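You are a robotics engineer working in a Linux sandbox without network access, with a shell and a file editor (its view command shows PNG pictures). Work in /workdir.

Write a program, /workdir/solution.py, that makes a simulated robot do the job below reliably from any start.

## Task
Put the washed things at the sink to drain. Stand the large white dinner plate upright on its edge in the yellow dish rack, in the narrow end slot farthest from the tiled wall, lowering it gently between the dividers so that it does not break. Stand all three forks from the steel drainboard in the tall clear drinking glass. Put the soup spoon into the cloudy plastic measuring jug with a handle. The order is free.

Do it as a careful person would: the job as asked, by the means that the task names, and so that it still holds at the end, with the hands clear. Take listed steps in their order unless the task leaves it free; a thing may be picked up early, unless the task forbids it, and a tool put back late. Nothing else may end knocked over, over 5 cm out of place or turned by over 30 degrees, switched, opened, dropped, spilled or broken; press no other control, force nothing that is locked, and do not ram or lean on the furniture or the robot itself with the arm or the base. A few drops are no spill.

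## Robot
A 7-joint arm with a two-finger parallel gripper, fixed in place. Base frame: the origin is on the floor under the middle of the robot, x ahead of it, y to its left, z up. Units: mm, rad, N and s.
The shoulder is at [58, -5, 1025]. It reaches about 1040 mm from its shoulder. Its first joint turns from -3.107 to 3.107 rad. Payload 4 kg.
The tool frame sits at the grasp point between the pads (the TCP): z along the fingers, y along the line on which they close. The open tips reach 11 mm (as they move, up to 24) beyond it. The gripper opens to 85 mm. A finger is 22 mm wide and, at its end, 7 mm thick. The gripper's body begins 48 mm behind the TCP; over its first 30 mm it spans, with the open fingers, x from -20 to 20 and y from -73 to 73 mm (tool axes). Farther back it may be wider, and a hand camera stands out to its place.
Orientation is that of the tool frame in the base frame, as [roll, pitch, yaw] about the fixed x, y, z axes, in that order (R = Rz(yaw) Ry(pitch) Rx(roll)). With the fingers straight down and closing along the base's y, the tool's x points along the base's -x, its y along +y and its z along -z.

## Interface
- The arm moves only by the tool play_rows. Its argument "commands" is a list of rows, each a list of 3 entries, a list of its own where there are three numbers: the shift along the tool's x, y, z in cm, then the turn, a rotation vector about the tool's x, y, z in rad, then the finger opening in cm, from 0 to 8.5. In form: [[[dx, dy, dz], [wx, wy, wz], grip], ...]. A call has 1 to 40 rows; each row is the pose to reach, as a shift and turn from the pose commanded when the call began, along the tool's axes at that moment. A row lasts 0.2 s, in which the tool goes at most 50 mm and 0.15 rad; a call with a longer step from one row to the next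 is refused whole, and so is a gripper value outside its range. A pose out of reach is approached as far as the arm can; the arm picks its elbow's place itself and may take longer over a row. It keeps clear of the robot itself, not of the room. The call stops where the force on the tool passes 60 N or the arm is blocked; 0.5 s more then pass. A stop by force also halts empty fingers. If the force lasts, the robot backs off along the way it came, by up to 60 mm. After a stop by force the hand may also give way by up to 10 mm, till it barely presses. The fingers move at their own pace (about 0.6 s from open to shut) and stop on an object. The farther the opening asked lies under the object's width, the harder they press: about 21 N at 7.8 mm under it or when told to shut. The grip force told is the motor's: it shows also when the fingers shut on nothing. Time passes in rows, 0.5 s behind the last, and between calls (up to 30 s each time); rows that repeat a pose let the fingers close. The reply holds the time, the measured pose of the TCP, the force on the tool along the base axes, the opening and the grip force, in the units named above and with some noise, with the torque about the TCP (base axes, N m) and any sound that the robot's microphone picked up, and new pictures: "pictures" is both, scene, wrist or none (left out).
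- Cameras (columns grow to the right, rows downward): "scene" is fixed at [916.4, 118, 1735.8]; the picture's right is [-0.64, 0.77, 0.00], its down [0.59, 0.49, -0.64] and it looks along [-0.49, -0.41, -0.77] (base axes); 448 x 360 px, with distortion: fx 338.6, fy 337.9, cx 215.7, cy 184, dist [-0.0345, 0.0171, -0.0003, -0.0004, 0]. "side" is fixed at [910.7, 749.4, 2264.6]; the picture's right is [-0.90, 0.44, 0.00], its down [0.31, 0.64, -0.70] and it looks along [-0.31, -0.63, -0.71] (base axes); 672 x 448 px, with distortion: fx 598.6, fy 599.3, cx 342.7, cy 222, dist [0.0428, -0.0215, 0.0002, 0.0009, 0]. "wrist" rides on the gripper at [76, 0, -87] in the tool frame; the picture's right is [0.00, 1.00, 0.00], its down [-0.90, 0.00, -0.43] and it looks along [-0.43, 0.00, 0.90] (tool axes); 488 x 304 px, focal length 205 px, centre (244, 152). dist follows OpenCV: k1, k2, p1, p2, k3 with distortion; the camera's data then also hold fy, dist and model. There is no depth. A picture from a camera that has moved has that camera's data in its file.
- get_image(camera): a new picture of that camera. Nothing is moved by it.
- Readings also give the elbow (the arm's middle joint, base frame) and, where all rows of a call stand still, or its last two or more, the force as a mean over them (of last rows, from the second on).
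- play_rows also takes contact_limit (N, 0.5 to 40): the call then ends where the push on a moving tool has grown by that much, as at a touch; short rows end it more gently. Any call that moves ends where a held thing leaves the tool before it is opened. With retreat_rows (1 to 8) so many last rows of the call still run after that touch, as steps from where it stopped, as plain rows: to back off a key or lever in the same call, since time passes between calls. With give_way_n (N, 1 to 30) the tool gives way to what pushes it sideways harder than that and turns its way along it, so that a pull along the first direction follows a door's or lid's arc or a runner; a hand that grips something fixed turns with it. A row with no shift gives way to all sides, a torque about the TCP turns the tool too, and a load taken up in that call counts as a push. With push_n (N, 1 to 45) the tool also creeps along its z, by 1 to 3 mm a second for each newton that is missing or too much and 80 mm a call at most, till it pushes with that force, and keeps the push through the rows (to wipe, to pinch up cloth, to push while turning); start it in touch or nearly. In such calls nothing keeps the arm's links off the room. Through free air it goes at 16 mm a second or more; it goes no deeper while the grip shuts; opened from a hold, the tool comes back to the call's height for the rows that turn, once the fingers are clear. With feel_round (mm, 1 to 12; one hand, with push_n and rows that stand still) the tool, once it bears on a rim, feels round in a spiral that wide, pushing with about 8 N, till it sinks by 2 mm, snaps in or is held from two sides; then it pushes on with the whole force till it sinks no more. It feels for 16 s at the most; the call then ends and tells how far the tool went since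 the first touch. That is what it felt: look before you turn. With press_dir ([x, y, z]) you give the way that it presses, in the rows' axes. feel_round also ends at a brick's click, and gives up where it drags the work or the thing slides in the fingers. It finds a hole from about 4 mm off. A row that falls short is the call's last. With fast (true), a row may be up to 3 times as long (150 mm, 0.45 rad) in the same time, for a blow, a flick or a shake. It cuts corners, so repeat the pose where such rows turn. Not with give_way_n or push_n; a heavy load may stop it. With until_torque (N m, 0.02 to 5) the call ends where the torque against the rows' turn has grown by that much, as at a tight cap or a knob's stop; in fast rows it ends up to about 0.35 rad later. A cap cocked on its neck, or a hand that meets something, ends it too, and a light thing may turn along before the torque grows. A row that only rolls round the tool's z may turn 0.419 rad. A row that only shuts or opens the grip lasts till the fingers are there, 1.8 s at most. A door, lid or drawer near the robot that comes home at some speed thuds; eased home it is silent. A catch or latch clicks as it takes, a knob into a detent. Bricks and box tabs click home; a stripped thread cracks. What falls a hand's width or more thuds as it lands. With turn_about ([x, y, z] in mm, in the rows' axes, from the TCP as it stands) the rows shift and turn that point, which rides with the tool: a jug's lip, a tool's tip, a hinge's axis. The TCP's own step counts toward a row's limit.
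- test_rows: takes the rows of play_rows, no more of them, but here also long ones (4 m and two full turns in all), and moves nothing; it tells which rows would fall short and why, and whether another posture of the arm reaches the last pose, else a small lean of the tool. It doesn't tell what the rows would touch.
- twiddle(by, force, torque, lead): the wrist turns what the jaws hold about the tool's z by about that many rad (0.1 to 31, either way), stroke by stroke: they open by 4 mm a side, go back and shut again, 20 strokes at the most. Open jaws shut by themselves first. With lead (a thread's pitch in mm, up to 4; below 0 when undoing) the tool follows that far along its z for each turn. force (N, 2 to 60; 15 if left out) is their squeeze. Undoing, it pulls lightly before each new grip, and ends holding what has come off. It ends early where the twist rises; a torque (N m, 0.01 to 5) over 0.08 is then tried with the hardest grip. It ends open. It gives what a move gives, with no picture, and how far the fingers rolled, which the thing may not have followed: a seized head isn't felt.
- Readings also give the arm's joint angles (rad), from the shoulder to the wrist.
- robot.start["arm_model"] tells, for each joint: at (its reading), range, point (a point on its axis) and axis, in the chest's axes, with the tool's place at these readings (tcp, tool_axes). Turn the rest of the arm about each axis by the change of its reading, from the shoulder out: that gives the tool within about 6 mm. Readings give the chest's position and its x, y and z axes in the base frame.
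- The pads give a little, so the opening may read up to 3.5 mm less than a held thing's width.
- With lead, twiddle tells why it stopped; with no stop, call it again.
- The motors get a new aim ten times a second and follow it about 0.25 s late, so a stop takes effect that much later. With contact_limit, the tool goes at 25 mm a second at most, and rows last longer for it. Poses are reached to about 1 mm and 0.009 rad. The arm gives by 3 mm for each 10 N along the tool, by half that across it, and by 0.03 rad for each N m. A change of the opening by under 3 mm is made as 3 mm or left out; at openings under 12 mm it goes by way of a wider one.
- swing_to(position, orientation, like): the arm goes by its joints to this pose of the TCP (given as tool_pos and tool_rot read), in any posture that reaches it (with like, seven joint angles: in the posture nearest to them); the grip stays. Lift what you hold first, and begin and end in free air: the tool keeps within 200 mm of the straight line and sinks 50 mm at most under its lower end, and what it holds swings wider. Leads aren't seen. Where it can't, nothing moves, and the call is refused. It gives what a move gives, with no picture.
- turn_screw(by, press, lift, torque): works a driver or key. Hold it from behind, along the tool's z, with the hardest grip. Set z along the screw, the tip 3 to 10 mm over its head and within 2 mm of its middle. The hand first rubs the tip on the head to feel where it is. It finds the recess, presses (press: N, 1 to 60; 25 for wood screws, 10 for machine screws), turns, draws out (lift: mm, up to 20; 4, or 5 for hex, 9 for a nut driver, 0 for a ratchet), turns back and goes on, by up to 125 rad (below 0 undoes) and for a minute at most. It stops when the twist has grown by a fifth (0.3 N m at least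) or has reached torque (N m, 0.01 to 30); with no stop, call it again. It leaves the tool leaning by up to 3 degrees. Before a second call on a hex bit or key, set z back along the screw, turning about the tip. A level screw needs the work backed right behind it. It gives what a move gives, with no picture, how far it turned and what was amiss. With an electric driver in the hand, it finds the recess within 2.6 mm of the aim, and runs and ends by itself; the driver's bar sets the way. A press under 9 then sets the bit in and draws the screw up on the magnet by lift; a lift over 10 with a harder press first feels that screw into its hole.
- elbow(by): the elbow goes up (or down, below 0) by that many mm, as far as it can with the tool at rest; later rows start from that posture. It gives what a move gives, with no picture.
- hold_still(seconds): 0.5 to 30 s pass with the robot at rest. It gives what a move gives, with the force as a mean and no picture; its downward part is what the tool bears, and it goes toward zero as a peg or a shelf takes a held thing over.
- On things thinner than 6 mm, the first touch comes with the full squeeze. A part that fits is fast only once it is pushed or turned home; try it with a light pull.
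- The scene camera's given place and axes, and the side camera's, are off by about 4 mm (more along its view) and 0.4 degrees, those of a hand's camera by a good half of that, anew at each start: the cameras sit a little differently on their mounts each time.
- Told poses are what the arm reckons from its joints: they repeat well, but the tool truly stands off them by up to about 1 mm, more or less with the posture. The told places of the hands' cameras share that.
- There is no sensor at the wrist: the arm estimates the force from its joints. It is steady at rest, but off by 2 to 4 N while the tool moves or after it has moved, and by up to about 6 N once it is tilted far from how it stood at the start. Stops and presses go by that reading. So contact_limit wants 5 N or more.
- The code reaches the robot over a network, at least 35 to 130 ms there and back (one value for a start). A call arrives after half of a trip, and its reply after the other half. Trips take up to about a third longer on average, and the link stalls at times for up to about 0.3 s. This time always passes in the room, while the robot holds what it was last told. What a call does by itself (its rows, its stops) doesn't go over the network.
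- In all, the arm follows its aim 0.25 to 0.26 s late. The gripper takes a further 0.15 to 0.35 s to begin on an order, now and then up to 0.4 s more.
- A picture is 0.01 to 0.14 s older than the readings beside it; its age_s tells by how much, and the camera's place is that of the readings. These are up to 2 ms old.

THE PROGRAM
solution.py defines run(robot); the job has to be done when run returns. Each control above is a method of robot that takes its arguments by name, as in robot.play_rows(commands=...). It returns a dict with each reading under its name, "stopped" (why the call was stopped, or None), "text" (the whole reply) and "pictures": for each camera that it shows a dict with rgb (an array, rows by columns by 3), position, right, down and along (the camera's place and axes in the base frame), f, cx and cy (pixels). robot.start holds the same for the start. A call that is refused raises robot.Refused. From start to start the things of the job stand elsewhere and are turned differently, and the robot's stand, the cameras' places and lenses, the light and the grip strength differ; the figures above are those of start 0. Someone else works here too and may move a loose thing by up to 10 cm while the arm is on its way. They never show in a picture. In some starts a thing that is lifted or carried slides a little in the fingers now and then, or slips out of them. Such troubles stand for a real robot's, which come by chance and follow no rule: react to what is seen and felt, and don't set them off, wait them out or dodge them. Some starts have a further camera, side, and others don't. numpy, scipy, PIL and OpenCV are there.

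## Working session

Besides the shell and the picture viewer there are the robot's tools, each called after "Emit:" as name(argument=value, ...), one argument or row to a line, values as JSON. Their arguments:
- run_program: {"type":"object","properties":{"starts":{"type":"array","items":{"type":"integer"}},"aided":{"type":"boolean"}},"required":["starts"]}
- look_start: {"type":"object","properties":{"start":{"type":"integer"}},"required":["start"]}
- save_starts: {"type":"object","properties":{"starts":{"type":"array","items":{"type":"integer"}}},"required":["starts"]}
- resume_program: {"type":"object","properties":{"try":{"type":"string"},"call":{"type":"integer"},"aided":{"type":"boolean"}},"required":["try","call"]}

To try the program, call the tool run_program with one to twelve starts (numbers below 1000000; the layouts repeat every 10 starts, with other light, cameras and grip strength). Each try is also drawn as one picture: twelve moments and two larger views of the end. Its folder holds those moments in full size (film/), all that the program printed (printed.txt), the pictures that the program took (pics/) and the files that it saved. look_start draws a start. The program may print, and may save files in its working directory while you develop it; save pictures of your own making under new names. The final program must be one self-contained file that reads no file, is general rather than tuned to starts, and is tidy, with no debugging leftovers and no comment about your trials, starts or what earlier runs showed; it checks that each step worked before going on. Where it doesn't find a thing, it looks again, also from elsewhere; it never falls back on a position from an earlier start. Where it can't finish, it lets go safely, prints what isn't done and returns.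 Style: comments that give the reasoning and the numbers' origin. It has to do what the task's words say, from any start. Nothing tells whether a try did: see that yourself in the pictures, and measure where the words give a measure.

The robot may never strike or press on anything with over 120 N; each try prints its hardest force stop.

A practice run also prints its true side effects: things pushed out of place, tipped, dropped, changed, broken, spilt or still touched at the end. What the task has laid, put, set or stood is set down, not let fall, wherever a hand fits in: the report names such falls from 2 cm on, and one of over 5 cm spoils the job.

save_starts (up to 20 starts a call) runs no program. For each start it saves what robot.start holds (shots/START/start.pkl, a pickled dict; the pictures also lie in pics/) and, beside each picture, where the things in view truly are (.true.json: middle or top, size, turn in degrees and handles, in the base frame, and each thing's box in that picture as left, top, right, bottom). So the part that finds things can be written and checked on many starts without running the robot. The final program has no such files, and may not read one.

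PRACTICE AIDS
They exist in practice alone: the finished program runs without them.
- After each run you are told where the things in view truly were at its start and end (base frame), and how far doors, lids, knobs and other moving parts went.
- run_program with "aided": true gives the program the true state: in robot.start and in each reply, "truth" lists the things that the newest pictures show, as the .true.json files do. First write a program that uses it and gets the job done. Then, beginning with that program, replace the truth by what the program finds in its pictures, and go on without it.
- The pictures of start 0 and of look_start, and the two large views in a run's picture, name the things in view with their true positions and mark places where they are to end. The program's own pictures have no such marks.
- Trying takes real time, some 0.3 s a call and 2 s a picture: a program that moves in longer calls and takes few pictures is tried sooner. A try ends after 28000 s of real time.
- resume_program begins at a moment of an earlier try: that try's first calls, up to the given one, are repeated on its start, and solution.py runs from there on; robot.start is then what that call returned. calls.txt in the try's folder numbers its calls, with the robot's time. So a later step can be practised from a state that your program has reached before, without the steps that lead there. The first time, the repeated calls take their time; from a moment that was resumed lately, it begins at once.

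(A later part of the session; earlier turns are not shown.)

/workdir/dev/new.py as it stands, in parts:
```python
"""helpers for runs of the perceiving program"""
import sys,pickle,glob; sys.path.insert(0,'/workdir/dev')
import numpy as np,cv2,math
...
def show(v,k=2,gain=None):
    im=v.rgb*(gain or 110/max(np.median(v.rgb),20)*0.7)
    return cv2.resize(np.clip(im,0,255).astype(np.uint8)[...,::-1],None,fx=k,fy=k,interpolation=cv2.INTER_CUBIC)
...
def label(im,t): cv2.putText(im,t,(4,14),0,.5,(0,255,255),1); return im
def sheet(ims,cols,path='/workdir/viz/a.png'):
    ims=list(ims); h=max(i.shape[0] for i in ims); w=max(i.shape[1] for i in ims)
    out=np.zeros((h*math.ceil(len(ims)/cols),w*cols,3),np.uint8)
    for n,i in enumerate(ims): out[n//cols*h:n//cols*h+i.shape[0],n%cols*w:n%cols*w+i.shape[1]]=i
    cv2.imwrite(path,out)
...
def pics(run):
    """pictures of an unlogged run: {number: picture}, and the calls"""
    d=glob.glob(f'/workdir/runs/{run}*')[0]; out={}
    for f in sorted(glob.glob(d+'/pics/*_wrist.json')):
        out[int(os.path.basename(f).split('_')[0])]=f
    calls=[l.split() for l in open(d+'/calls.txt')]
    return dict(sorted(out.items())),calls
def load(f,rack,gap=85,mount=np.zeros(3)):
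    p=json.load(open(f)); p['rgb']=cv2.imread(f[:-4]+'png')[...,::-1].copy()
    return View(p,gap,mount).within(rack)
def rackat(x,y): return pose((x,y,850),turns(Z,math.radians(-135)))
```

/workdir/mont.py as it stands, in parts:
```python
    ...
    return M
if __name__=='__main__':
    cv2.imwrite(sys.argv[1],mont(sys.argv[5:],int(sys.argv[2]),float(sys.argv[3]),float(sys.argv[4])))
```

View /workdir/viz/a.png

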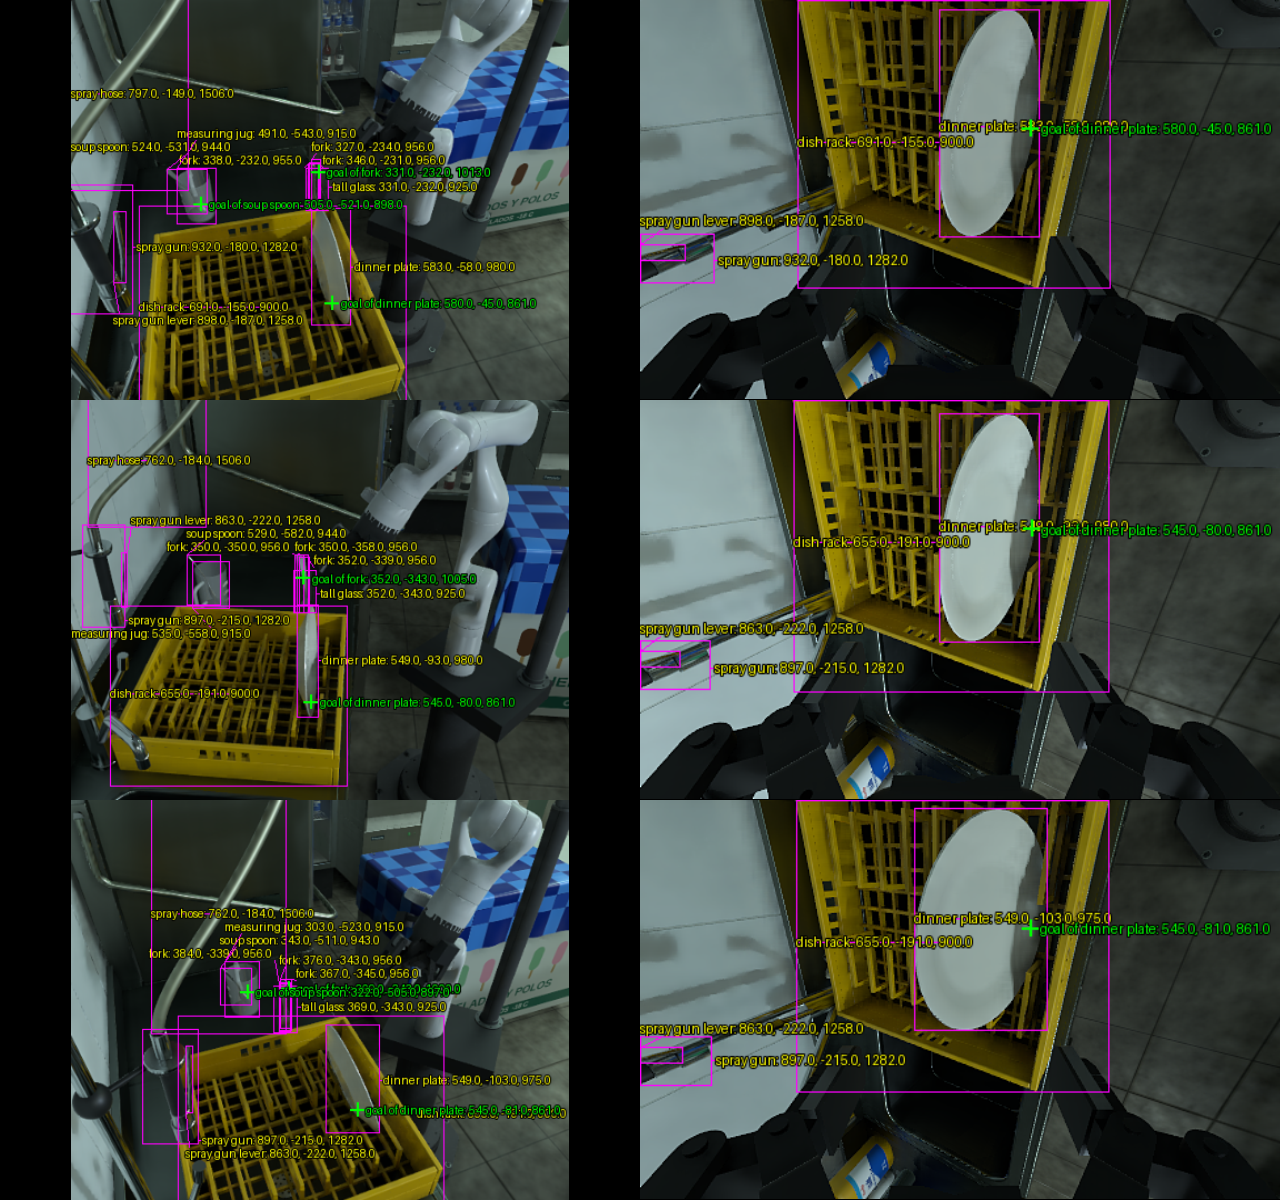

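```bash
cd /workdir && for s in 105 107 108; do echo == $s; awk '{c=($4=="get_image")?"I"$1:($4=="swing_to")?"s":($4=="play_rows")?"p":"h"; printf "%s ",c}' runs/023_start$s/calls.txt | fold -w 200; echo; ls runs/023_start$s/pics | grep wrist.png | tr '\n' ' ' | sed 's/_wrist.png//g'; echo; done
```

```text
== 105
h p s I4 s I6 p s I9 s I11 s s I14 s s s I18 s s I21 s s I24 s I26 s I28 s s I31 s I33 p s I36 p I38 p p p I42 p p I45 s s I48 s s s I52 p I54 p I56 p p p p p s s I64 p I66 p p p I70 p p s s I75 p p p
 p p s I82 p I84 p p s I88 s s s s I93 s s s s I98 s s I101 s s s s I106 s s I109 s s s I113 s s I116 s s I119 s s I122 p s s I126 p I128 p p p I132 p p s s I137 p p p p p s s s s s I148 p I150 p p p 
I154 p p I157 s s I160 s s I163 p I165 p I167 p p p p p s s s s I177 p I179 p p p I183 p p s s I188 p p p p p s s s s I198 p I200 p p p I204 p p I207 s I209 s s I212 p I214 p I216 p p p p p s I223 p I
225 p p p I229 p p s I233 p p p p p s s I241 p I243 p p p I247 p p I250 s s I253 s s s I257 p I259 p I261 p p p p p s s I269 s s I272 s s I275 s I277 s I279 s I281 s s I284 s s I287 s s I290 s s I293 
p s s I297 s I299 p s s s I304 p I306 p p p p I311 p p I314 p p p p p p p p p p p p p p p p p p p p p p p p I339 
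000 005 007 011 014 018 023 027 031 034 036 040 043 047 050 055 059 062 067 070 072 083 085 090 096 105 107 112 118 124 127 133 137 141 144 148 152 156 159 163 169 181 183 188 191 194 197 200 202 213 215 219 225 236 238 243 246 248 251 253 255 263 265 269 274 282 285 289 292 295 299 301 304 312 315 318 320 323 325 328 331 334 338 342 344 349 351 357 360 386 
== 107
h p s I4 s s I7 p s s I11 s I13 s s I16 s I18 s s s I22 s s I25 s s s I29 s s I32 s s I35 s I37 p s s s I42 p I44 p p p I48 p p I51 s s s I55 s s I58 p I60 p I62 p p p p p s s s I71 p I73 p p p I77 p 
p s s s I83 p p p p p s s s s s I94 p I96 p p s I100 s s I103 s I105 s s I108 s s I111 s s s s s I117 s I119 s s I122 s s I125 s s I128 p s s I132 p I134 p p p I138 p p s s I143 p p p p p s s I151 p I
153 p p p I157 p p I160 s s s s s s I167 s s I170 p I172 p I174 p p p p p s s I182 p I184 p p p I188 p p s s I193 p p p p p s s I201 p I203 p p p I207 p p I210 s s I213 s s I216 s s I219 p I221 p I223
 p p p p p s s I231 p I233 p p p I237 p p s s I242 p p p p p s s s s s I253 p I255 p p p I259 p p I262 s I264 s s I267 p I269 p I271 p p p p p s s I279 s I281 s I283 s I285 s s I288 s s I291 s s I294 
s s s I298 s I300 s I302 p s s I306 s I308 p s s s s I314 p I316 p p p p I321 p p I324 p p p p p p p p p p p p p p p p p p p p p p p p p I350 
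000 005 009 014 017 021 023 029 033 038 042 046 049 056 059 063 067 072 076 078 081 092 095 099 107 120 123 127 131 133 136 140 147 149 152 156 160 164 167 171 177 186 188 192 196 203 207 209 211 220 222 226 232 240 243 247 250 253 256 260 262 264 272 275 279 284 296 298 303 306 308 311 313 315 324 326 328 330 333 336 339 344 346 348 352 354 361 363 368 372 398 
== 108
h p s I4 s I6 p s I9 s I11 s s I14 s s I17 s I19 s s I22 s I24 s s s s I29 s I31 s s I34 p s I37 p I39 p p p I43 p p I46 s s I49 s s s I53 p I55 p I57 p p p p p s s I65 p I67 p p p I71 p p s s I76 p p
 p p p s s I84 p I86 p p p I90 p p I93 s I95 s s s I99 p I101 p I103 p p p p p s s I111 p I113 p p s I117 s s I120 s s s I124 s I126 s s I129 s s I132 s s I135 s s s I139 s I141 s s I144 p s I147 p I1
49 p p p I153 p p s s s I159 p p p p p s s I167 p I169 p p p I173 p p I176 s s s I180 s s I183 s s I186 p I188 p I190 p p p p p s s I198 p I200 p p p I204 p p s s I209 p p p p p s s s s s I220 p I222 
p p p I226 p p I229 s s I232 s I234 s I236 p I238 p I240 p p p p p s I247 s I249 s I251 s I253 s s I256 s s I259 s s I262 s s I265 s s s I269 s s I272 p s I275 s s I278 p s s I282 p I284 p p p p I289 
p p I292 p p p p p p p p p p p p p p p p p p p p p p p I316 
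000 005 007 011 014 018 022 024 028 031 038 040 044 048 051 056 059 063 068 070 073 083 086 090 097 107 109 114 117 119 124 126 129 138 140 145 148 153 155 158 162 165 169 172 176 179 181 186 193 202 204 208 211 216 219 222 224 226 235 237 241 247 259 261 266 269 272 274 276 278 280 288 290 292 294 297 300 304 307 311 315 318 321 325 327 333 336 361 
```

```bash
cd /workdir && cat > t.py <<'E'
import sys; sys.path.insert(0,'/workdir/dev')
from new import *
def img(run,call):
    P,calls=pics(run); n=[int(c[0]) for c in calls if c[3]=='get_image']; f=list(P.values())[1:][n.index(call)]
    return f
ims=[]
for run,cs,r in (('023_start105',(75,82,84),rackat(620,-226)),('023_start107',(83,94,96),rackat(655,-191)),('023_start108',(86,111,113),rackat(655,-191))):
    for c in cs:
        v=load(img(run,c),r); ims.append(label(show(v,1),f'{run[-3:]} call {c}'))
sheet(ims,3)
E
python t.py
```

```text
(no output)
```

View /workdir/viz/a.png

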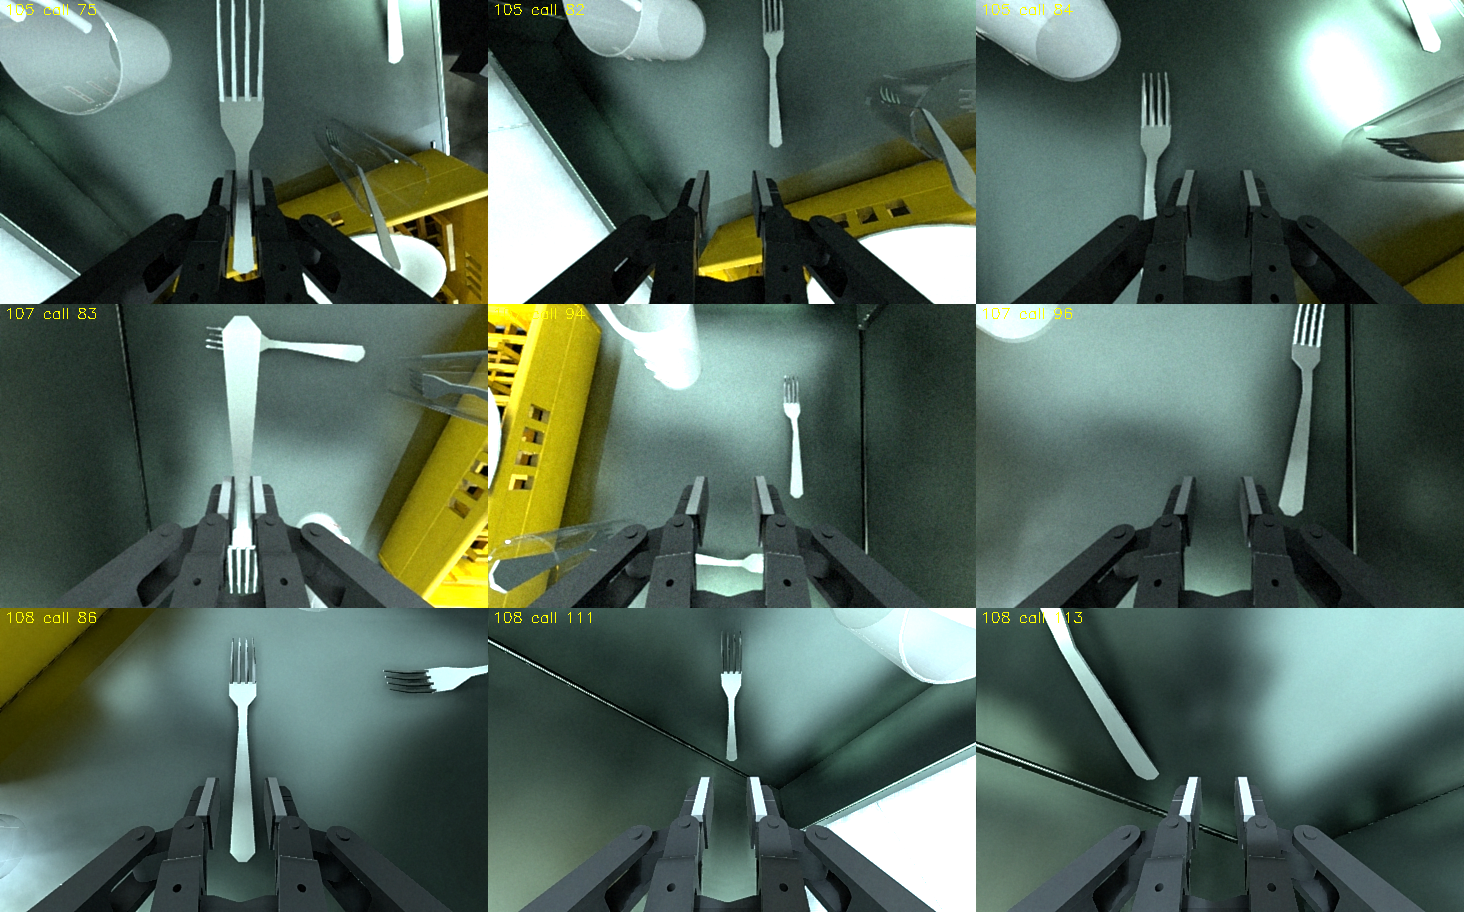

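Emit:
run_program(
  starts=[110,111,112,113,114,115,116,117,118,119,120,121],
)

```text
start 110: the program ran to its end; ended at 839 s after 339 calls; force stops 0; side effects: none; picture: runs/024_start110/film.png
truly, at the start (base frame, mm): dinner plate middle [594.0, -283.0, 945.0], turned -135.0 degrees; dish rack's front slot top [580.0, -116.0, 861.0], turned -135.0 degrees; fork middle [322.0, -639.0, 857.0], turned 140.0 degrees; tall glass middle [422.0, -462.0, 925.0], turned 105.0 degrees; fork middle [214.0, -610.0, 857.0], turned 138.0 degrees; fork middle [266.0, -466.0, 857.0], turned 48.0 degrees; soup spoon middle [219.0, -425.0, 857.0], turned -135.0 degrees; measuring jug middle [515.0, -620.0, 915.0], turned -65.0 degrees
truly, at the end (base frame, mm): dinner plate middle [581.0, -131.0, 980.0], turned 48.0 degrees; dish rack's front slot top [580.0, -116.0, 861.0], turned -135.0 degrees; fork middle [424.0, -469.0, 956.0], turned 105.0 degrees; tall glass middle [422.0, -462.0, 925.0], turned 104.0 degrees; fork middle [422.0, -461.0, 956.0], turned 105.0 degrees; fork middle [426.0, -477.0, 956.0], turned 105.0 degrees; soup spoon middle [533.0, -666.0, 944.0], turned 108.0 degrees; measuring jug middle [516.0, -621.0, 915.0], turned -65.0 degrees; dish rack middle [691.0, -226.0, 900.0], turned -135.0 degrees; spray gun lever middle [898.0, -257.0, 1258.0], turned to -0.0 degrees (shut 0.0, open 11.0); spray hose middle [797.0, -220.0, 1506.0]; spray gun middle [932.0, -251.0, 1282.0], turned -135.0 degrees
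truly, parts that move: spray gun lever turns from 0 (shut) to 11 (open) degrees: -0 at the start, -0 to -0 on the way, -0 at the end; mixer tap lever turns from 0 (shut) to 48 (open) degrees: 0 at the start, 0 to 0 on the way, 0 at the end; dishwasher hood turns from 0 (shut) to 56 (open) degrees: -0 at the start, -0 to -0 on the way, -0 at the end; hood casing slides from 0 (shut) to 420 (open) mm: -0 at the start, -0 to -0 on the way, -0 at the end
Trouble: the fork is no longer where it was.
All done.

start 111: the program ran to its end; ended at 775 s after 314 calls; force stops 0; side effects: none; picture: runs/024_start111/film.png
truly, at the start (base frame, mm): dinner plate middle [523.0, -283.0, 945.0], turned -135.0 degrees; dish rack's front slot top [510.0, -116.0, 861.0], turned -135.0 degrees; fork middle [341.0, -670.0, 857.0], turned 142.0 degrees; tall glass middle [329.0, -343.0, 925.0], turned -131.0 degrees; fork middle [371.0, -501.0, 857.0], turned -174.0 degrees; fork middle [151.0, -618.0, 857.0], turned -34.0 degrees; soup spoon middle [204.0, -419.0, 857.0], turned -120.0 degrees; measuring jug middle [555.0, -626.0, 915.0], turned 69.0 degrees; dish rack middle [620.0, -226.0, 900.0], turned -135.0 degrees
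truly, at the end (base frame, mm): dinner plate middle [516.0, -136.0, 975.0], turned 55.0 degrees; dish rack's front slot top [510.0, -116.0, 861.0], turned -135.0 degrees; fork middle [335.0, -347.0, 956.0], turned 159.0 degrees; tall glass middle [329.0, -344.0, 925.0], turned -130.0 degrees; fork middle [343.0, -350.0, 956.0], turned 159.0 degrees; fork middle [325.0, -343.0, 956.0], turned 159.0 degrees; soup spoon middle [584.0, -615.0, 945.0], turned 147.0 degrees; measuring jug middle [555.0, -626.0, 915.0], turned 69.0 degrees; dish rack middle [620.0, -226.0, 900.0], turned -135.0 degrees; spray gun lever middle [828.0, -257.0, 1258.0], turned to -0.0 degrees (shut 0.0, open 11.0); spray hose middle [727.0, -220.0, 1506.0]; spray gun middle [861.0, -251.0, 1282.0], turned -135.0 degrees
truly, parts that move: spray gun lever turns from 0 (shut) to 11 (open) degrees: -0 at the start, -0 to -0 on the way, -0 at the end; mixer tap lever turns from 0 (shut) to 48 (open) degrees: 0 at the start, 0 to 0 on the way, 0 at the end; dishwasher hood turns from 0 (shut) to 56 (open) degrees: -0 at the start, -0 to -0 on the way, -0 at the end; hood casing slides from 0 (shut) to 420 (open) mm: -0 at the start, -0 to -0 on the way, -0 at the end
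All done.

start 112: the program ran to its end; ended at 807 s after 334 calls; force stops 0; side effects: none; picture: runs/024_start112/film.png
truly, at the start (base frame, mm): dinner plate middle [558.0, -248.0, 945.0], turned -135.0 degrees; dish rack's front slot top [545.0, -80.0, 861.0], turned -135.0 degrees; fork middle [472.0, -601.0, 857.0], turned -79.0 degrees; tall glass middle [332.0, -283.0, 925.0], turned 122.0 degrees; fork middle [254.0, -450.0, 857.0], turned 41.0 degrees; fork middle [154.0, -555.0, 857.0], turned -48.0 degrees; soup spoon middle [183.0, -390.0, 857.0], turned -135.0 degrees; measuring jug middle [638.0, -575.0, 915.0], turned 134.0 degrees; dish rack middle [655.0, -191.0, 900.0], turned -135.0 degrees
truly, at the end (base frame, mm): dinner plate middle [551.0, -101.0, 975.0], turned 55.0 degrees; dish rack's front slot top [545.0, -81.0, 861.0], turned -135.0 degrees; fork middle [328.0, -299.0, 956.0], turned 87.0 degrees; tall glass middle [329.0, -283.0, 925.0], turned 125.0 degrees; fork middle [325.0, -290.0, 956.0], turned 87.0 degrees; fork middle [331.0, -281.0, 956.0], turned 71.0 degrees; soup spoon middle [631.0, -575.0, 944.0], turned 122.0 degrees; measuring jug middle [638.0, -575.0, 915.0], turned 134.0 degrees; dish rack middle [655.0, -191.0, 900.0], turned -135.0 degrees; spray gun lever middle [863.0, -222.0, 1258.0], turned to -0.0 degrees (shut 0.0, open 11.0); spray hose middle [762.0, -184.0, 1506.0]; spray gun middle [897.0, -215.0, 1282.0], turned -135.0 degrees
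truly, parts that move: spray gun lever turns from 0 (shut) to 11 (open) degrees: -0 at the start, -0 to -0 on the way, -0 at the end; mixer tap lever turns from 0 (shut) to 48 (open) degrees: 0 at the start, 0 to 0 on the way, 0 at the end; dishwasher hood turns from 0 (shut) to 56 (open) degrees: -0 at the start, -0 to -0 on the way, -0 at the end; hood casing slides from 0 (shut) to 420 (open) mm: -0 at the start, -0 to -0 on the way, -0 at the end
Trouble: the fork has slipped out of the fingers.
All done.

start 113: the program ran to its end; ended at 924 s after 390 calls; force stops 0; side effects: none; picture: runs/024_start113/film.png
truly, at the start (base frame, mm): dinner plate middle [488.0, -248.0, 945.0], turned -135.0 degrees; dish rack's front slot top [474.0, -80.0, 861.0], turned -135.0 degrees; fork middle [215.0, -659.0, 857.0], turned -77.0 degrees; tall glass middle [212.0, -254.0, 925.0], turned -37.0 degrees; fork middle [203.0, -483.0, 857.0], turned -135.0 degrees; fork middle [220.0, -372.0, 857.0], turned -134.0 degrees; soup spoon middle [92.0, -377.0, 857.0], turned -127.0 degrees; measuring jug middle [350.0, -428.0, 915.0], turned 45.0 degrees; hood casing middle [-168.0, -788.0, 1208.0], slid to -0.0 (shut 0.0, open 420.0)
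truly, at the end (base frame, mm): dinner plate middle [483.0, -99.0, 975.0], turned 55.0 degrees; dish rack's front slot top [474.0, -80.0, 861.0], turned -135.0 degrees; fork middle [228.0, -259.0, 956.0], turned 166.0 degrees; tall glass middle [212.0, -255.0, 925.0], turned -36.0 degrees; fork middle [219.0, -254.0, 956.0], turned 173.0 degrees; fork middle [210.0, -254.0, 956.0], turned 173.0 degrees; soup spoon middle [375.0, -435.0, 946.0], turned 108.0 degrees; measuring jug middle [350.0, -429.0, 915.0], turned 45.0 degrees; dish rack middle [585.0, -191.0, 900.0], turned -135.0 degrees; spray gun lever middle [792.0, -222.0, 1258.0], turned to -0.0 degrees (shut 0.0, open 11.0); spray hose middle [691.0, -184.0, 1506.0]; spray gun middle [826.0, -216.0, 1282.0], turned -135.0 degrees
truly, parts that move: hood casing slides from 0 (shut) to 420 (open) mm: -0 at the start, -0 to -0 on the way, -0 at the end; spray gun lever turns from 0 (shut) to 11 (open) degrees: -0 at the start, -0 to -0 on the way, -0 at the end; mixer tap lever turns from 0 (shut) to 48 (open) degrees: 0 at the start, 0 to 0 on the way, 0 at the end; dishwasher hood turns from 0 (shut) to 56 (open) degrees: -0 at the start, -0 to -0 on the way, -0 at the end
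Trouble: the fork has slipped out of the fingers.
Trouble: the fork has slipped out of the fingers.
Trouble: the fork has slipped out of the fingers.
All done.

start 114: the program ran to its end; ended at 591 s after 248 calls; force stops 0; side effects: none; picture: runs/024_start114/film.png
truly, at the start (base frame, mm): dinner plate middle [594.0, -212.0, 945.0], turned -135.0 degrees; dish rack's front slot top [580.0, -45.0, 861.0], turned -135.0 degrees; fork middle [325.0, -616.0, 857.0], turned -105.0 degrees; tall glass middle [418.0, -330.0, 925.0], turned -173.0 degrees; fork middle [409.0, -469.0, 857.0], turned 122.0 degrees; fork middle [176.0, -446.0, 857.0], turned -123.0 degrees; soup spoon middle [283.0, -247.0, 857.0], turned 41.0 degrees; measuring jug middle [616.0, -529.0, 915.0], turned -145.0 degrees
truly, at the end (base frame, mm): dinner plate middle [590.0, -62.0, 975.0], turned 55.0 degrees; dish rack's front slot top [580.0, -45.0, 861.0], turned -135.0 degrees; fork middle [433.0, -335.0, 956.0], turned 164.0 degrees; tall glass middle [418.0, -330.0, 925.0], turned -173.0 degrees; fork middle [413.0, -328.0, 956.0], turned 166.0 degrees; fork middle [425.0, -331.0, 955.0], turned 166.0 degrees; soup spoon middle [596.0, -558.0, 938.0], turned 101.0 degrees; measuring jug middle [616.0, -529.0, 915.0], turned -144.0 degrees; dish rack middle [691.0, -155.0, 900.0], turned -135.0 degrees; spray gun lever middle [898.0, -187.0, 1258.0], turned to -0.0 degrees (shut 0.0, open 11.0); spray hose middle [797.0, -149.0, 1506.0]; spray gun middle [932.0, -180.0, 1282.0], turned -135.0 degrees
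truly, parts that move: spray gun lever turns from 0 (shut) to 11 (open) degrees: -0 at the start, -0 to -0 on the way, -0 at the end; mixer tap lever turns from 0 (shut) to 48 (open) degrees: 0 at the start, 0 to 0 on the way, 0 at the end; dishwasher hood turns from 0 (shut) to 56 (open) degrees: -0 at the start, -0 to -0 on the way, -0 at the end; hood casing slides from 0 (shut) to 420 (open) mm: -0 at the start, -0 to -0 on the way, -0 at the end
All done.

start 115: the program ran to its end; ended at 724 s after 304 calls; force stops 0; side effects: none; picture: runs/024_start115/film.png
truly, at the start (base frame, mm): dinner plate middle [523.0, -283.0, 945.0], turned -135.0 degrees; dish rack's front slot top [510.0, -116.0, 861.0], turned -135.0 degrees; fork middle [284.0, -565.0, 857.0], turned -135.0 degrees; tall glass middle [329.0, -395.0, 925.0], turned -160.0 degrees; fork middle [238.0, -519.0, 857.0], turned -135.0 degrees; fork middle [73.0, -576.0, 857.0], turned 154.0 degrees; soup spoon middle [148.0, -425.0, 857.0], turned -135.0 degrees; measuring jug middle [305.0, -699.0, 915.0], turned 72.0 degrees
truly, at the end (base frame, mm): dinner plate middle [519.0, -133.0, 975.0], turned 55.0 degrees; dish rack's front slot top [510.0, -116.0, 861.0], turned -135.0 degrees; fork middle [344.0, -395.0, 956.0], turned 179.0 degrees; tall glass middle [329.0, -396.0, 925.0], turned -159.0 degrees; fork middle [336.0, -394.0, 956.0], turned 180.0 degrees; fork middle [327.0, -395.0, 956.0], turned -180.0 degrees; soup spoon middle [330.0, -690.0, 944.0], turned 135.0 degrees; measuring jug middle [305.0, -699.0, 915.0], turned 72.0 degrees; dish rack middle [620.0, -226.0, 900.0], turned -135.0 degrees; spray gun lever middle [828.0, -257.0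, 1258.0], turned to -0.0 degrees (shut 0.0, open 11.0); spray hose middle [727.0, -220.0, 1506.0]; spray gun middle [861.0, -251.0, 1282.0], turned -135.0 degrees
truly, parts that move: spray gun lever turns from 0 (shut) to 11 (open) degrees: -0 at the start, -0 to -0 on the way, -0 at the end; mixer tap lever turns from 0 (shut) to 48 (open) degrees: 0 at the start, 0 to 0 on the way, 0 at the end; dishwasher hood turns from 0 (shut) to 56 (open) degrees: -0 at the start, -0 to -0 on the way, -0 at the end; hood casing slides from 0 (shut) to 420 (open) mm: -0 at the start, -0 to -0 on the way, -0 at the end
Trouble: the fork is no longer where it was.
All done.

start 116: the program ran to its end; ended at 721 s after 301 calls; force stops 0; side effects: none; picture: runs/024_start116/film.png
truly, at the start (base frame, mm): dinner plate middle [594.0, -212.0, 945.0], turned -135.0 degrees; dish rack's front slot top [580.0, -45.0, 861.0], turned -135.0 degrees; fork middle [307.0, -555.0, 857.0], turned -136.0 degrees; tall glass middle [331.0, -230.0, 925.0], turned -6.0 degrees; fork middle [309.0, -448.0, 857.0], turned -135.0 degrees; fork middle [263.0, -402.0, 857.0], turned -135.0 degrees; soup spoon middle [219.0, -354.0, 857.0], turned -135.0 degrees; measuring jug middle [490.0, -543.0, 915.0], turned 57.0 degrees; hood casing middle [-62.0, -752.0, 1208.0], slid to -0.0 (shut 0.0, open 420.0); dishwasher hood middle [-46.0, -768.0, 1088.0], turned to -0.0 degrees (shut 0.0, open 56.0)
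truly, at the end (base frame, mm): dinner plate middle [590.0, -63.0, 975.0], turned 55.0 degrees; dish rack's front slot top [580.0, -45.0, 861.0], turned -135.0 degrees; fork middle [335.0, -231.0, 955.0], turned -167.0 degrees; tall glass middle [327.0, -229.0, 925.0], turned -7.0 degrees; fork middle [343.0, -227.0, 956.0], turned -167.0 degrees; fork middle [323.0, -230.0, 956.0], turned -172.0 degrees; soup spoon middle [526.0, -532.0, 944.0], turned 157.0 degrees; measuring jug middle [491.0, -543.0, 915.0], turned 57.0 degrees; dish rack middle [691.0, -155.0, 900.0], turned -135.0 degrees; spray gun lever middle [898.0, -187.0, 1258.0], turned to -0.0 degrees (shut 0.0, open 11.0); spray hose middle [797.0, -149.0, 1506.0]; spray gun middle [932.0, -180.0, 1282.0], turned -135.0 degrees
truly, parts that move: hood casing slides from 0 (shut) to 420 (open) mm: -0 at the start, -0 to -0 on the way, -0 at the end; dishwasher hood turns from 0 (shut) to 56 (open) degrees: -0 at the start, -0 to -0 on the way, -0 at the end; spray gun lever turns from 0 (shut) to 11 (open) degrees: -0 at the start, -0 to -0 on the way, -0 at the end; mixer tap lever turns from 0 (shut) to 48 (open) degrees: 0 at the start, 0 to 0 on the way, 0 at the end
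Trouble: the fork has slipped out of the fingers.
All done.

start 117: the program ran to its end; ended at 2272 s after 876 calls; force stops 1, the hardest at 60 N; side effects: none; picture: runs/024_start117/film.png
truly, at the start (base frame, mm): dinner plate middle [558.0, -248.0, 945.0], turned -135.0 degrees; dish rack's front slot top [545.0, -80.0, 861.0], turned -135.0 degrees; fork middle [335.0, -629.0, 857.0], turned -66.0 degrees; tall glass middle [352.0, -343.0, 925.0], turned 9.0 degrees; fork middle [428.0, -440.0, 857.0], turned 76.0 degrees; fork middle [227.0, -437.0, 857.0], turned -135.0 degrees; soup spoon middle [183.0, -390.0, 857.0], turned -135.0 degrees; measuring jug middle [534.0, -557.0, 915.0], turned -153.0 degrees; dish rack middle [655.0, -191.0, 900.0], turned -135.0 degrees
truly, at the end (base frame, mm): dinner plate middle [545.0, -96.0, 980.0], turned 48.0 degrees; dish rack's front slot top [545.0, -80.0, 861.0], turned -135.0 degrees; fork middle [366.0, -338.0, 956.0], turned -150.0 degrees; tall glass middle [352.0, -343.0, 925.0], turned 8.0 degrees; fork middle [358.0, -341.0, 955.0], turned -153.0 degrees; fork middle [345.0, -347.0, 956.0], turned -153.0 degrees; soup spoon middle [226.0, -529.0, 857.0], turned -178.0 degrees; measuring jug middle [534.0, -557.0, 915.0], turned -153.0 degrees; dish rack middle [655.0, -191.0, 900.0], turned -135.0 degrees; spray gun lever middle [863.0, -222.0, 1258.0], turned to -0.0 degrees (shut 0.0, open 11.0); spray hose middle [762.0, -184.0, 1506.0]; spray gun middle [897.0, -215.0, 1282.0], turned -135.0 degrees
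truly, parts that move: spray gun lever turns from 0 (shut) to 11 (open) degrees: -0 at the start, -0 to -0 on the way, -0 at the end; mixer tap lever turns from 0 (shut) to 48 (open) degrees: 0 at the start, 0 to 0 on the way, 0 at the end; dishwasher hood turns from 0 (shut) to 56 (open) degrees: -0 at the start, -0 to -0 on the way, -0 at the end; hood casing slides from 0 (shut) to 420 (open) mm: -0 at the start, -0 to -0 on the way, -0 at the end
Trouble: the fork has slipped out of the fingers.
Trouble: the fork is no longer where it was.
Trouble: the spoon has slipped out of the fingers.
Trouble: the spoon does not sit in the fingers as it should.
Trouble: the spoon does not sit in the fingers as it should.
Trouble: the spoon does not sit in the fingers as it should.
Trouble: the spoon has slipped out of the fingers.
Trouble: the spoon does not sit in the fingers as it should.
Trouble: the spoon does not sit in the fingers as it should.
Trouble: the spoon does not sit in the fingers as it should.
Trouble: the spoon does not sit in the fingers as it should.
Trouble: the spoon has slipped out of the fingers.
Trouble: the arm cannot bring the spoon into the jug.
Trouble: the spoon does not sit in the fingers as it should.
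Not done: 3 of 3 forks put into the glass; 0 of 1 spoon put into the jug

start 118: the program ran to its end; ended at 801 s after 326 calls; force stops 0; side effects: none; picture: runs/024_start118/film.png
truly, at the start (base frame, mm): dinner plate middle [558.0, -248.0, 945.0], turned -135.0 degrees; dish rack's front slot top [545.0, -80.0, 861.0], turned -135.0 degrees; fork middle [345.0, -707.0, 857.0], turned 83.0 degrees; tall glass middle [289.0, -273.0, 925.0], turned 167.0 degrees; fork middle [398.0, -417.0, 857.0], turned 43.0 degrees; fork middle [293.0, -439.0, 857.0], turned 54.0 degrees; soup spoon middle [183.0, -390.0, 857.0], turned -135.0 degrees; measuring jug middle [520.0, -599.0, 915.0], turned 156.0 degrees; hood casing middle [-98.0, -788.0, 1208.0], slid to -0.0 (shut 0.0, open 420.0)
truly, at the end (base frame, mm): dinner plate middle [555.0, -97.0, 975.0], turned 55.0 degrees; dish rack's front slot top [545.0, -80.0, 861.0], turned -135.0 degrees; fork middle [290.0, -270.0, 956.0], turned 74.0 degrees; tall glass middle [288.0, -273.0, 925.0], turned 167.0 degrees; fork middle [283.0, -287.0, 956.0], turned 66.0 degrees; fork middle [290.0, -281.0, 956.0], turned 73.0 degrees; soup spoon middle [517.0, -603.0, 945.0], turned 144.0 degrees; measuring jug middle [520.0, -599.0, 915.0], turned 156.0 degrees; spray gun lever middle [863.0, -222.0, 1258.0], turned to -0.0 degrees (shut 0.0, open 11.0); dish rack middle [655.0, -191.0, 900.0], turned -135.0 degrees; spray hose middle [762.0, -184.0, 1506.0]; spray gun middle [897.0, -215.0, 1282.0], turned -135.0 degrees
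truly, parts that move: hood casing slides from 0 (shut) to 420 (open) mm: -0 at the start, -0 to -0 on the way, -0 at the end; spray gun lever turns from 0 (shut) to 11 (open) degrees: -0 at the start, -0 to -0 on the way, -0 at the end; mixer tap lever turns from 0 (shut) to 48 (open) degrees: 0 at the start, 0 to 0 on the way, 0 at the end; dishwasher hood turns from 0 (shut) to 56 (open) degrees: -0 at the start, -0 to -0 on the way, -0 at the end
Trouble: the fork has slipped out of the fingers.
All done.

start 119: the program ran to its end; ended at 811 s after 327 calls; force stops 0; side effects: none; picture: runs/024_start119/film.png
truly, at the start (base frame, mm): dinner plate middle [558.0, -248.0, 945.0], turned -135.0 degrees; dish rack's front slot top [545.0, -80.0, 861.0], turned -135.0 degrees; fork middle [347.0, -757.0, 857.0], turned -35.0 degrees; tall glass middle [369.0, -344.0, 925.0], turned -34.0 degrees; fork middle [482.0, -549.0, 857.0], turned 9.0 degrees; fork middle [202.0, -460.0, 857.0], turned -126.0 degrees; soup spoon middle [183.0, -390.0, 857.0], turned -135.0 degrees; measuring jug middle [303.0, -523.0, 915.0], turned 44.0 degrees
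truly, at the end (base frame, mm): dinner plate middle [554.0, -98.0, 975.0], turned 55.0 degrees; dish rack's front slot top [545.0, -80.0, 861.0], turned -135.0 degrees; fork middle [368.0, -344.0, 956.0], turned -168.0 degrees; tall glass middle [369.0, -344.0, 925.0], turned -34.0 degrees; fork middle [378.0, -340.0, 956.0], turned 169.0 degrees; fork middle [385.0, -347.0, 956.0], turned 169.0 degrees; soup spoon middle [342.0, -518.0, 944.0], turned 146.0 degrees; measuring jug middle [304.0, -523.0, 915.0], turned 44.0 degrees; dish rack middle [655.0, -191.0, 900.0], turned -135.0 degrees; spray gun lever middle [863.0, -222.0, 1258.0], turned to -0.0 degrees (shut 0.0, open 11.0); spray hose middle [762.0, -184.0, 1506.0]; spray gun middle [897.0, -215.0, 1282.0], turned -135.0 degrees
truly, parts that move: spray gun lever turns from 0 (shut) to 11 (open) degrees: -0 at the start, -0 to -0 on the way, -0 at the end; mixer tap lever turns from 0 (shut) to 48 (open) degrees: 0 at the start, 0 to 0 on the way, 0 at the end; dishwasher hood turns from 0 (shut) to 56 (open) degrees: -0 at the start, -0 to -0 on the way, -0 at the end; hood casing slides from 0 (shut) to 420 (open) mm: -0 at the start, -0 to -0 on the way, -0 at the end
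Trouble: the fork is no longer where it was.
All done.

start 120: the program ran to its end; ended at 711 s after 297 calls; force stops 0; side effects: none; picture: runs/024_start120/film.png
truly, at the start (base frame, mm): dinner plate middle [594.0, -283.0, 945.0], turned -135.0 degrees; dish rack's front slot top [580.0, -116.0, 861.0], turned -135.0 degrees; fork middle [322.0, -639.0, 857.0], turned 140.0 degrees; tall glass middle [422.0, -462.0, 925.0], turned 105.0 degrees; fork middle [214.0, -610.0, 857.0], turned 138.0 degrees; fork middle [266.0, -466.0, 857.0], turned 48.0 degrees; soup spoon middle [219.0, -425.0, 857.0], turned -135.0 degrees; measuring jug middle [515.0, -620.0, 915.0], turned -65.0 degrees
truly, at the end (base frame, mm): dinner plate middle [589.0, -134.0, 975.0], turned 55.0 degrees; dish rack's front slot top [580.0, -116.0, 861.0], turned -135.0 degrees; fork middle [426.0, -469.0, 956.0], turned 105.0 degrees; tall glass middle [422.0, -462.0, 925.0], turned 105.0 degrees; fork middle [422.0, -460.0, 956.0], turned 105.0 degrees; fork middle [426.0, -477.0, 956.0], turned 105.0 degrees; soup spoon middle [533.0, -667.0, 944.0], turned 109.0 degrees; measuring jug middle [515.0, -621.0, 915.0], turned -65.0 degrees; dish rack middle [691.0, -226.0, 900.0], turned -135.0 degrees; spray gun lever middle [898.0, -257.0, 1258.0], turned to -0.0 degrees (shut 0.0, open 11.0); spray hose middle [797.0, -220.0, 1506.0]; spray gun middle [932.0, -251.0, 1282.0], turned -135.0 degrees
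truly, parts that move: spray gun lever turns from 0 (shut) to 11 (open) degrees: -0 at the start, -0 to -0 on the way, -0 at the end; mixer tap lever turns from 0 (shut) to 48 (open) degrees: 0 at the start, 0 to 0 on the way, 0 at the end; dishwasher hood turns from 0 (shut) to 56 (open) degrees: -0 at the start, -0 to -0 on the way, -0 at the end; hood casing slides from 0 (shut) to 420 (open) mm: -0 at the start, -0 to -0 on the way, -0 at the end
All done.

start 121: the program ran to its end; ended at 694 s after 294 calls; force stops 0; side effects: none; picture: runs/024_start121/film.png
truly, at the start (base frame, mm): dinner plate middle [523.0, -283.0, 945.0], turned -135.0 degrees; dish rack's front slot top [510.0, -116.0, 861.0], turned -135.0 degrees; fork middle [341.0, -670.0, 857.0], turned 142.0 degrees; tall glass middle [329.0, -343.0, 925.0], turned -131.0 degrees; fork middle [371.0, -501.0, 857.0], turned -174.0 degrees; fork middle [151.0, -618.0, 857.0], turned -34.0 degrees; soup spoon middle [204.0, -419.0, 857.0], turned -120.0 degrees; measuring jug middle [555.0, -626.0, 915.0], turned 69.0 degrees; dish rack middle [620.0, -226.0, 900.0], turned -135.0 degrees
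truly, at the end (base frame, mm): dinner plate middle [511.0, -130.0, 980.0], turned 48.0 degrees; dish rack's front slot top [510.0, -116.0, 861.0], turned -135.0 degrees; fork middle [336.0, -344.0, 956.0], turned 165.0 degrees; tall glass middle [329.0, -344.0, 925.0], turned -130.0 degrees; fork middle [344.0, -348.0, 956.0], turned 163.0 degrees; fork middle [327.0, -343.0, 956.0], turned 165.0 degrees; soup spoon middle [586.0, -612.0, 944.0], turned 154.0 degrees; measuring jug middle [555.0, -626.0, 915.0], turned 69.0 degrees; dish rack middle [620.0, -226.0, 900.0], turned -135.0 degrees; spray gun lever middle [828.0, -257.0, 1258.0], turned to -0.0 degrees (shut 0.0, open 11.0); spray hose middle [727.0, -220.0, 1506.0]; spray gun middle [861.0, -251.0, 1282.0], turned -135.0 degrees
truly, parts that move: spray gun lever turns from 0 (shut) to 11 (open) degrees: -0 at the start, -0 to -0 on the way, -0 at the end; mixer tap lever turns from 0 (shut) to 48 (open) degrees: 0 at the start, 0 to 0 on the way, 0 at the end; dishwasher hood turns from 0 (shut) to 56 (open) degrees: -0 at the start, -0 to -0 on the way, -0 at the end; hood casing slides from 0 (shut) to 420 (open) mm: -0 at the start, -0 to -0 on the way, -0 at the end
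All done.
```

```bash
cd /workdir; awk '{c=($4=="get_image")?"I"$1:($4=="swing_to")?"s":($4=="play_rows")?"p":"h"; printf "%s ",c}' runs/024_start117/calls.txt | fold -w 200; echo; ls runs/024_start117/pics | wc -l; cat runs/024_start117/printed.txt
```

```text
h p s I4 s I6 p s I9 s I11 s s I14 s s I17 s I19 s s I22 s I24 s I26 s I28 s I30 p s s s I35 p I37 p p p I41 p p I44 s s s I48 s s s I52 p I54 p I56 p p p p p s s I64 p I66 p p p I70 p p p p s I76 s I
78 s I80 s I82 s I84 s s I87 s s I90 s s I93 s I95 s I97 p s I100 p I102 p p p I106 p p s s s s I113 p p p p p s s s s s I124 p I126 p p s s I131 s I133 s I135 s I137 s I139 s s I142 s s I145 s I147 s
 I149 s I151 p s s I155 p I157 p p p I161 p p s s I166 p p p p p s s I174 p I176 p p p I180 p p I183 s s I186 s s I189 p I191 p I193 p p p p p s I200 p I202 p p p I206 p p s s I211 p p p p p s s I219 
p I221 p p p I225 p p I228 s s I231 s s s I235 s s I238 p I240 p I242 p p p p p s I249 p I251 p p p I255 p p p p s I261 s I263 s s I266 s s I269 s s I272 s I274 s I276 s s I279 s I281 s s I284 p s s I
288 p I290 p p p I294 p p s s I299 p p p p p s s I307 p I309 p p p I313 p p I316 s s I319 p p p p p s I326 s I328 s I330 s I332 s I334 s I336 s I338 s I340 s s I343 s s I346 p s s I350 p I352 p p p I3
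56 p p I359 s s I362 p p p p p s I369 s I371 s I373 s s I376 s s I379 s I381 s s I384 s I386 s I388 s I390 p s I393 p I395 p p p I399 p p I402 s s I405 s s s I409 s s s I413 p p p p p s I420 s I422 s 
I424 s s I427 s s s s I432 s I434 s I436 s s I439 s s I442 s s I445 p s s I449 p I451 p p p I455 p p p p s s I462 s I464 s s s I468 s I470 s I472 s s s I476 s I478 s s I481 s I483 s s I486 s I488 p s 
s I492 p I494 p p p I498 p p I501 s s I504 p p p p p s s I512 s I514 s s s I518 s I520 s s I523 s I525 s s I528 s I530 s s I533 s I535 p s s s s s I542 p I544 p p p I548 p p I551 s s I554 p p p p p s 
I561 s s I564 s s I567 s s I570 s s I573 s s I576 s s I579 s I581 s I583 s s I586 p s s I590 p I592 p p p I596 p p I599 s s s s I604 s s s s s s s s s s s s s s s I620 s s I623 p p p p p s I630 s I632
 s s s s I637 s I639 s s I642 s s s I646 s I648 s s I651 s s I654 s s I657 s I659 p s s I663 p I665 p p p I669 p p I672 s s I675 p p p p p s s I683 s I685 s s s s I690 s I692 s I694 s I696 s s I699 s 
s s I703 s s I706 s I708 p s s I712 p I714 p p p I718 p p p p s I724 s I726 s s I729 s s I732 s s I735 s I737 s s s I741 s s I744 s I746 s I748 p s s s s s s I756 p I758 p p p I762 p p I765 s s s I769
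 s s I772 p p p p p s I779 s s I782 s I784 s I786 s s s s I791 s s I794 s s I797 s s s I801 s I803 s s I806 p s s I810 p I812 p p p I816 p p I819 s s I822 p p p p p s s I830 s I832 p s s I836 p I838 p
 p p p I843 p p I846 p p p p p p p p p p p p p p p p p p p p p I868 
518
Trouble: the fork has slipped out of the fingers.
Trouble: the fork is no longer where it was.
Trouble: the spoon has slipped out of the fingers.
Trouble: the spoon does not sit in the fingers as it should.
Trouble: the spoon does not sit in the fingers as it should.
Trouble: the spoon does not sit in the fingers as it should.
Trouble: the spoon has slipped out of the fingers.
Trouble: the spoon does not sit in the fingers as it should.
Trouble: the spoon does not sit in the fingers as it should.
Trouble: the spoon does not sit in the fingers as it should.
Trouble: the spoon does not sit in the fingers as it should.
Trouble: the spoon has slipped out of the fingers.
Trouble: the arm cannot bring the spoon into the jug.
Trouble: the spoon does not sit in the fingers as it should.
Not done: 3 of 3 forks put into the glass; 0 of 1 spoon put into the jug
```

View /workdir/runs/024_start117/film.png

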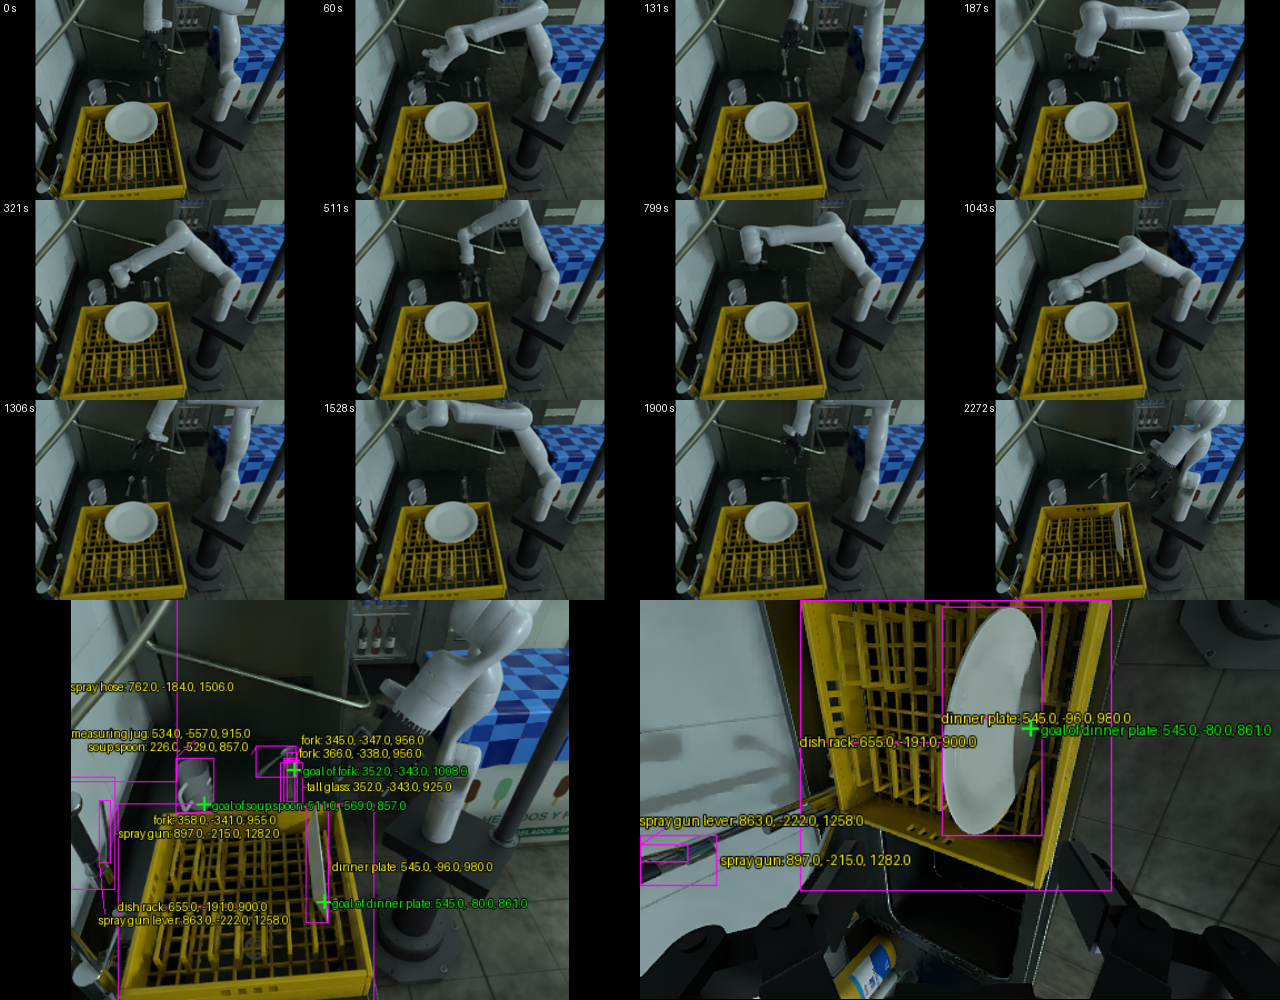

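```bash
cd /workdir && cat > t.py <<'E'
import sys; sys.path.insert(0,'/workdir/dev')
from new import *
def img(run,call):
    P,calls=pics(run); n=[int(c[0]) for c in calls if c[3]=='get_image']; f=list(P.values())[1:][n.index(call)]
    return f
if __name__=='__main__':
  ims=[]
  for c in map(int,sys.argv[2:]):
    v=load(img(sys.argv[1],c),rackat(655,-191)); ims.append(label(show(v,1),f'call {c}'))
  sheet(ims,3)
E
python t.py 024_start117 309 313 316 352 356 359 395 399 402 405 409 413
```

```text
(no output)
```

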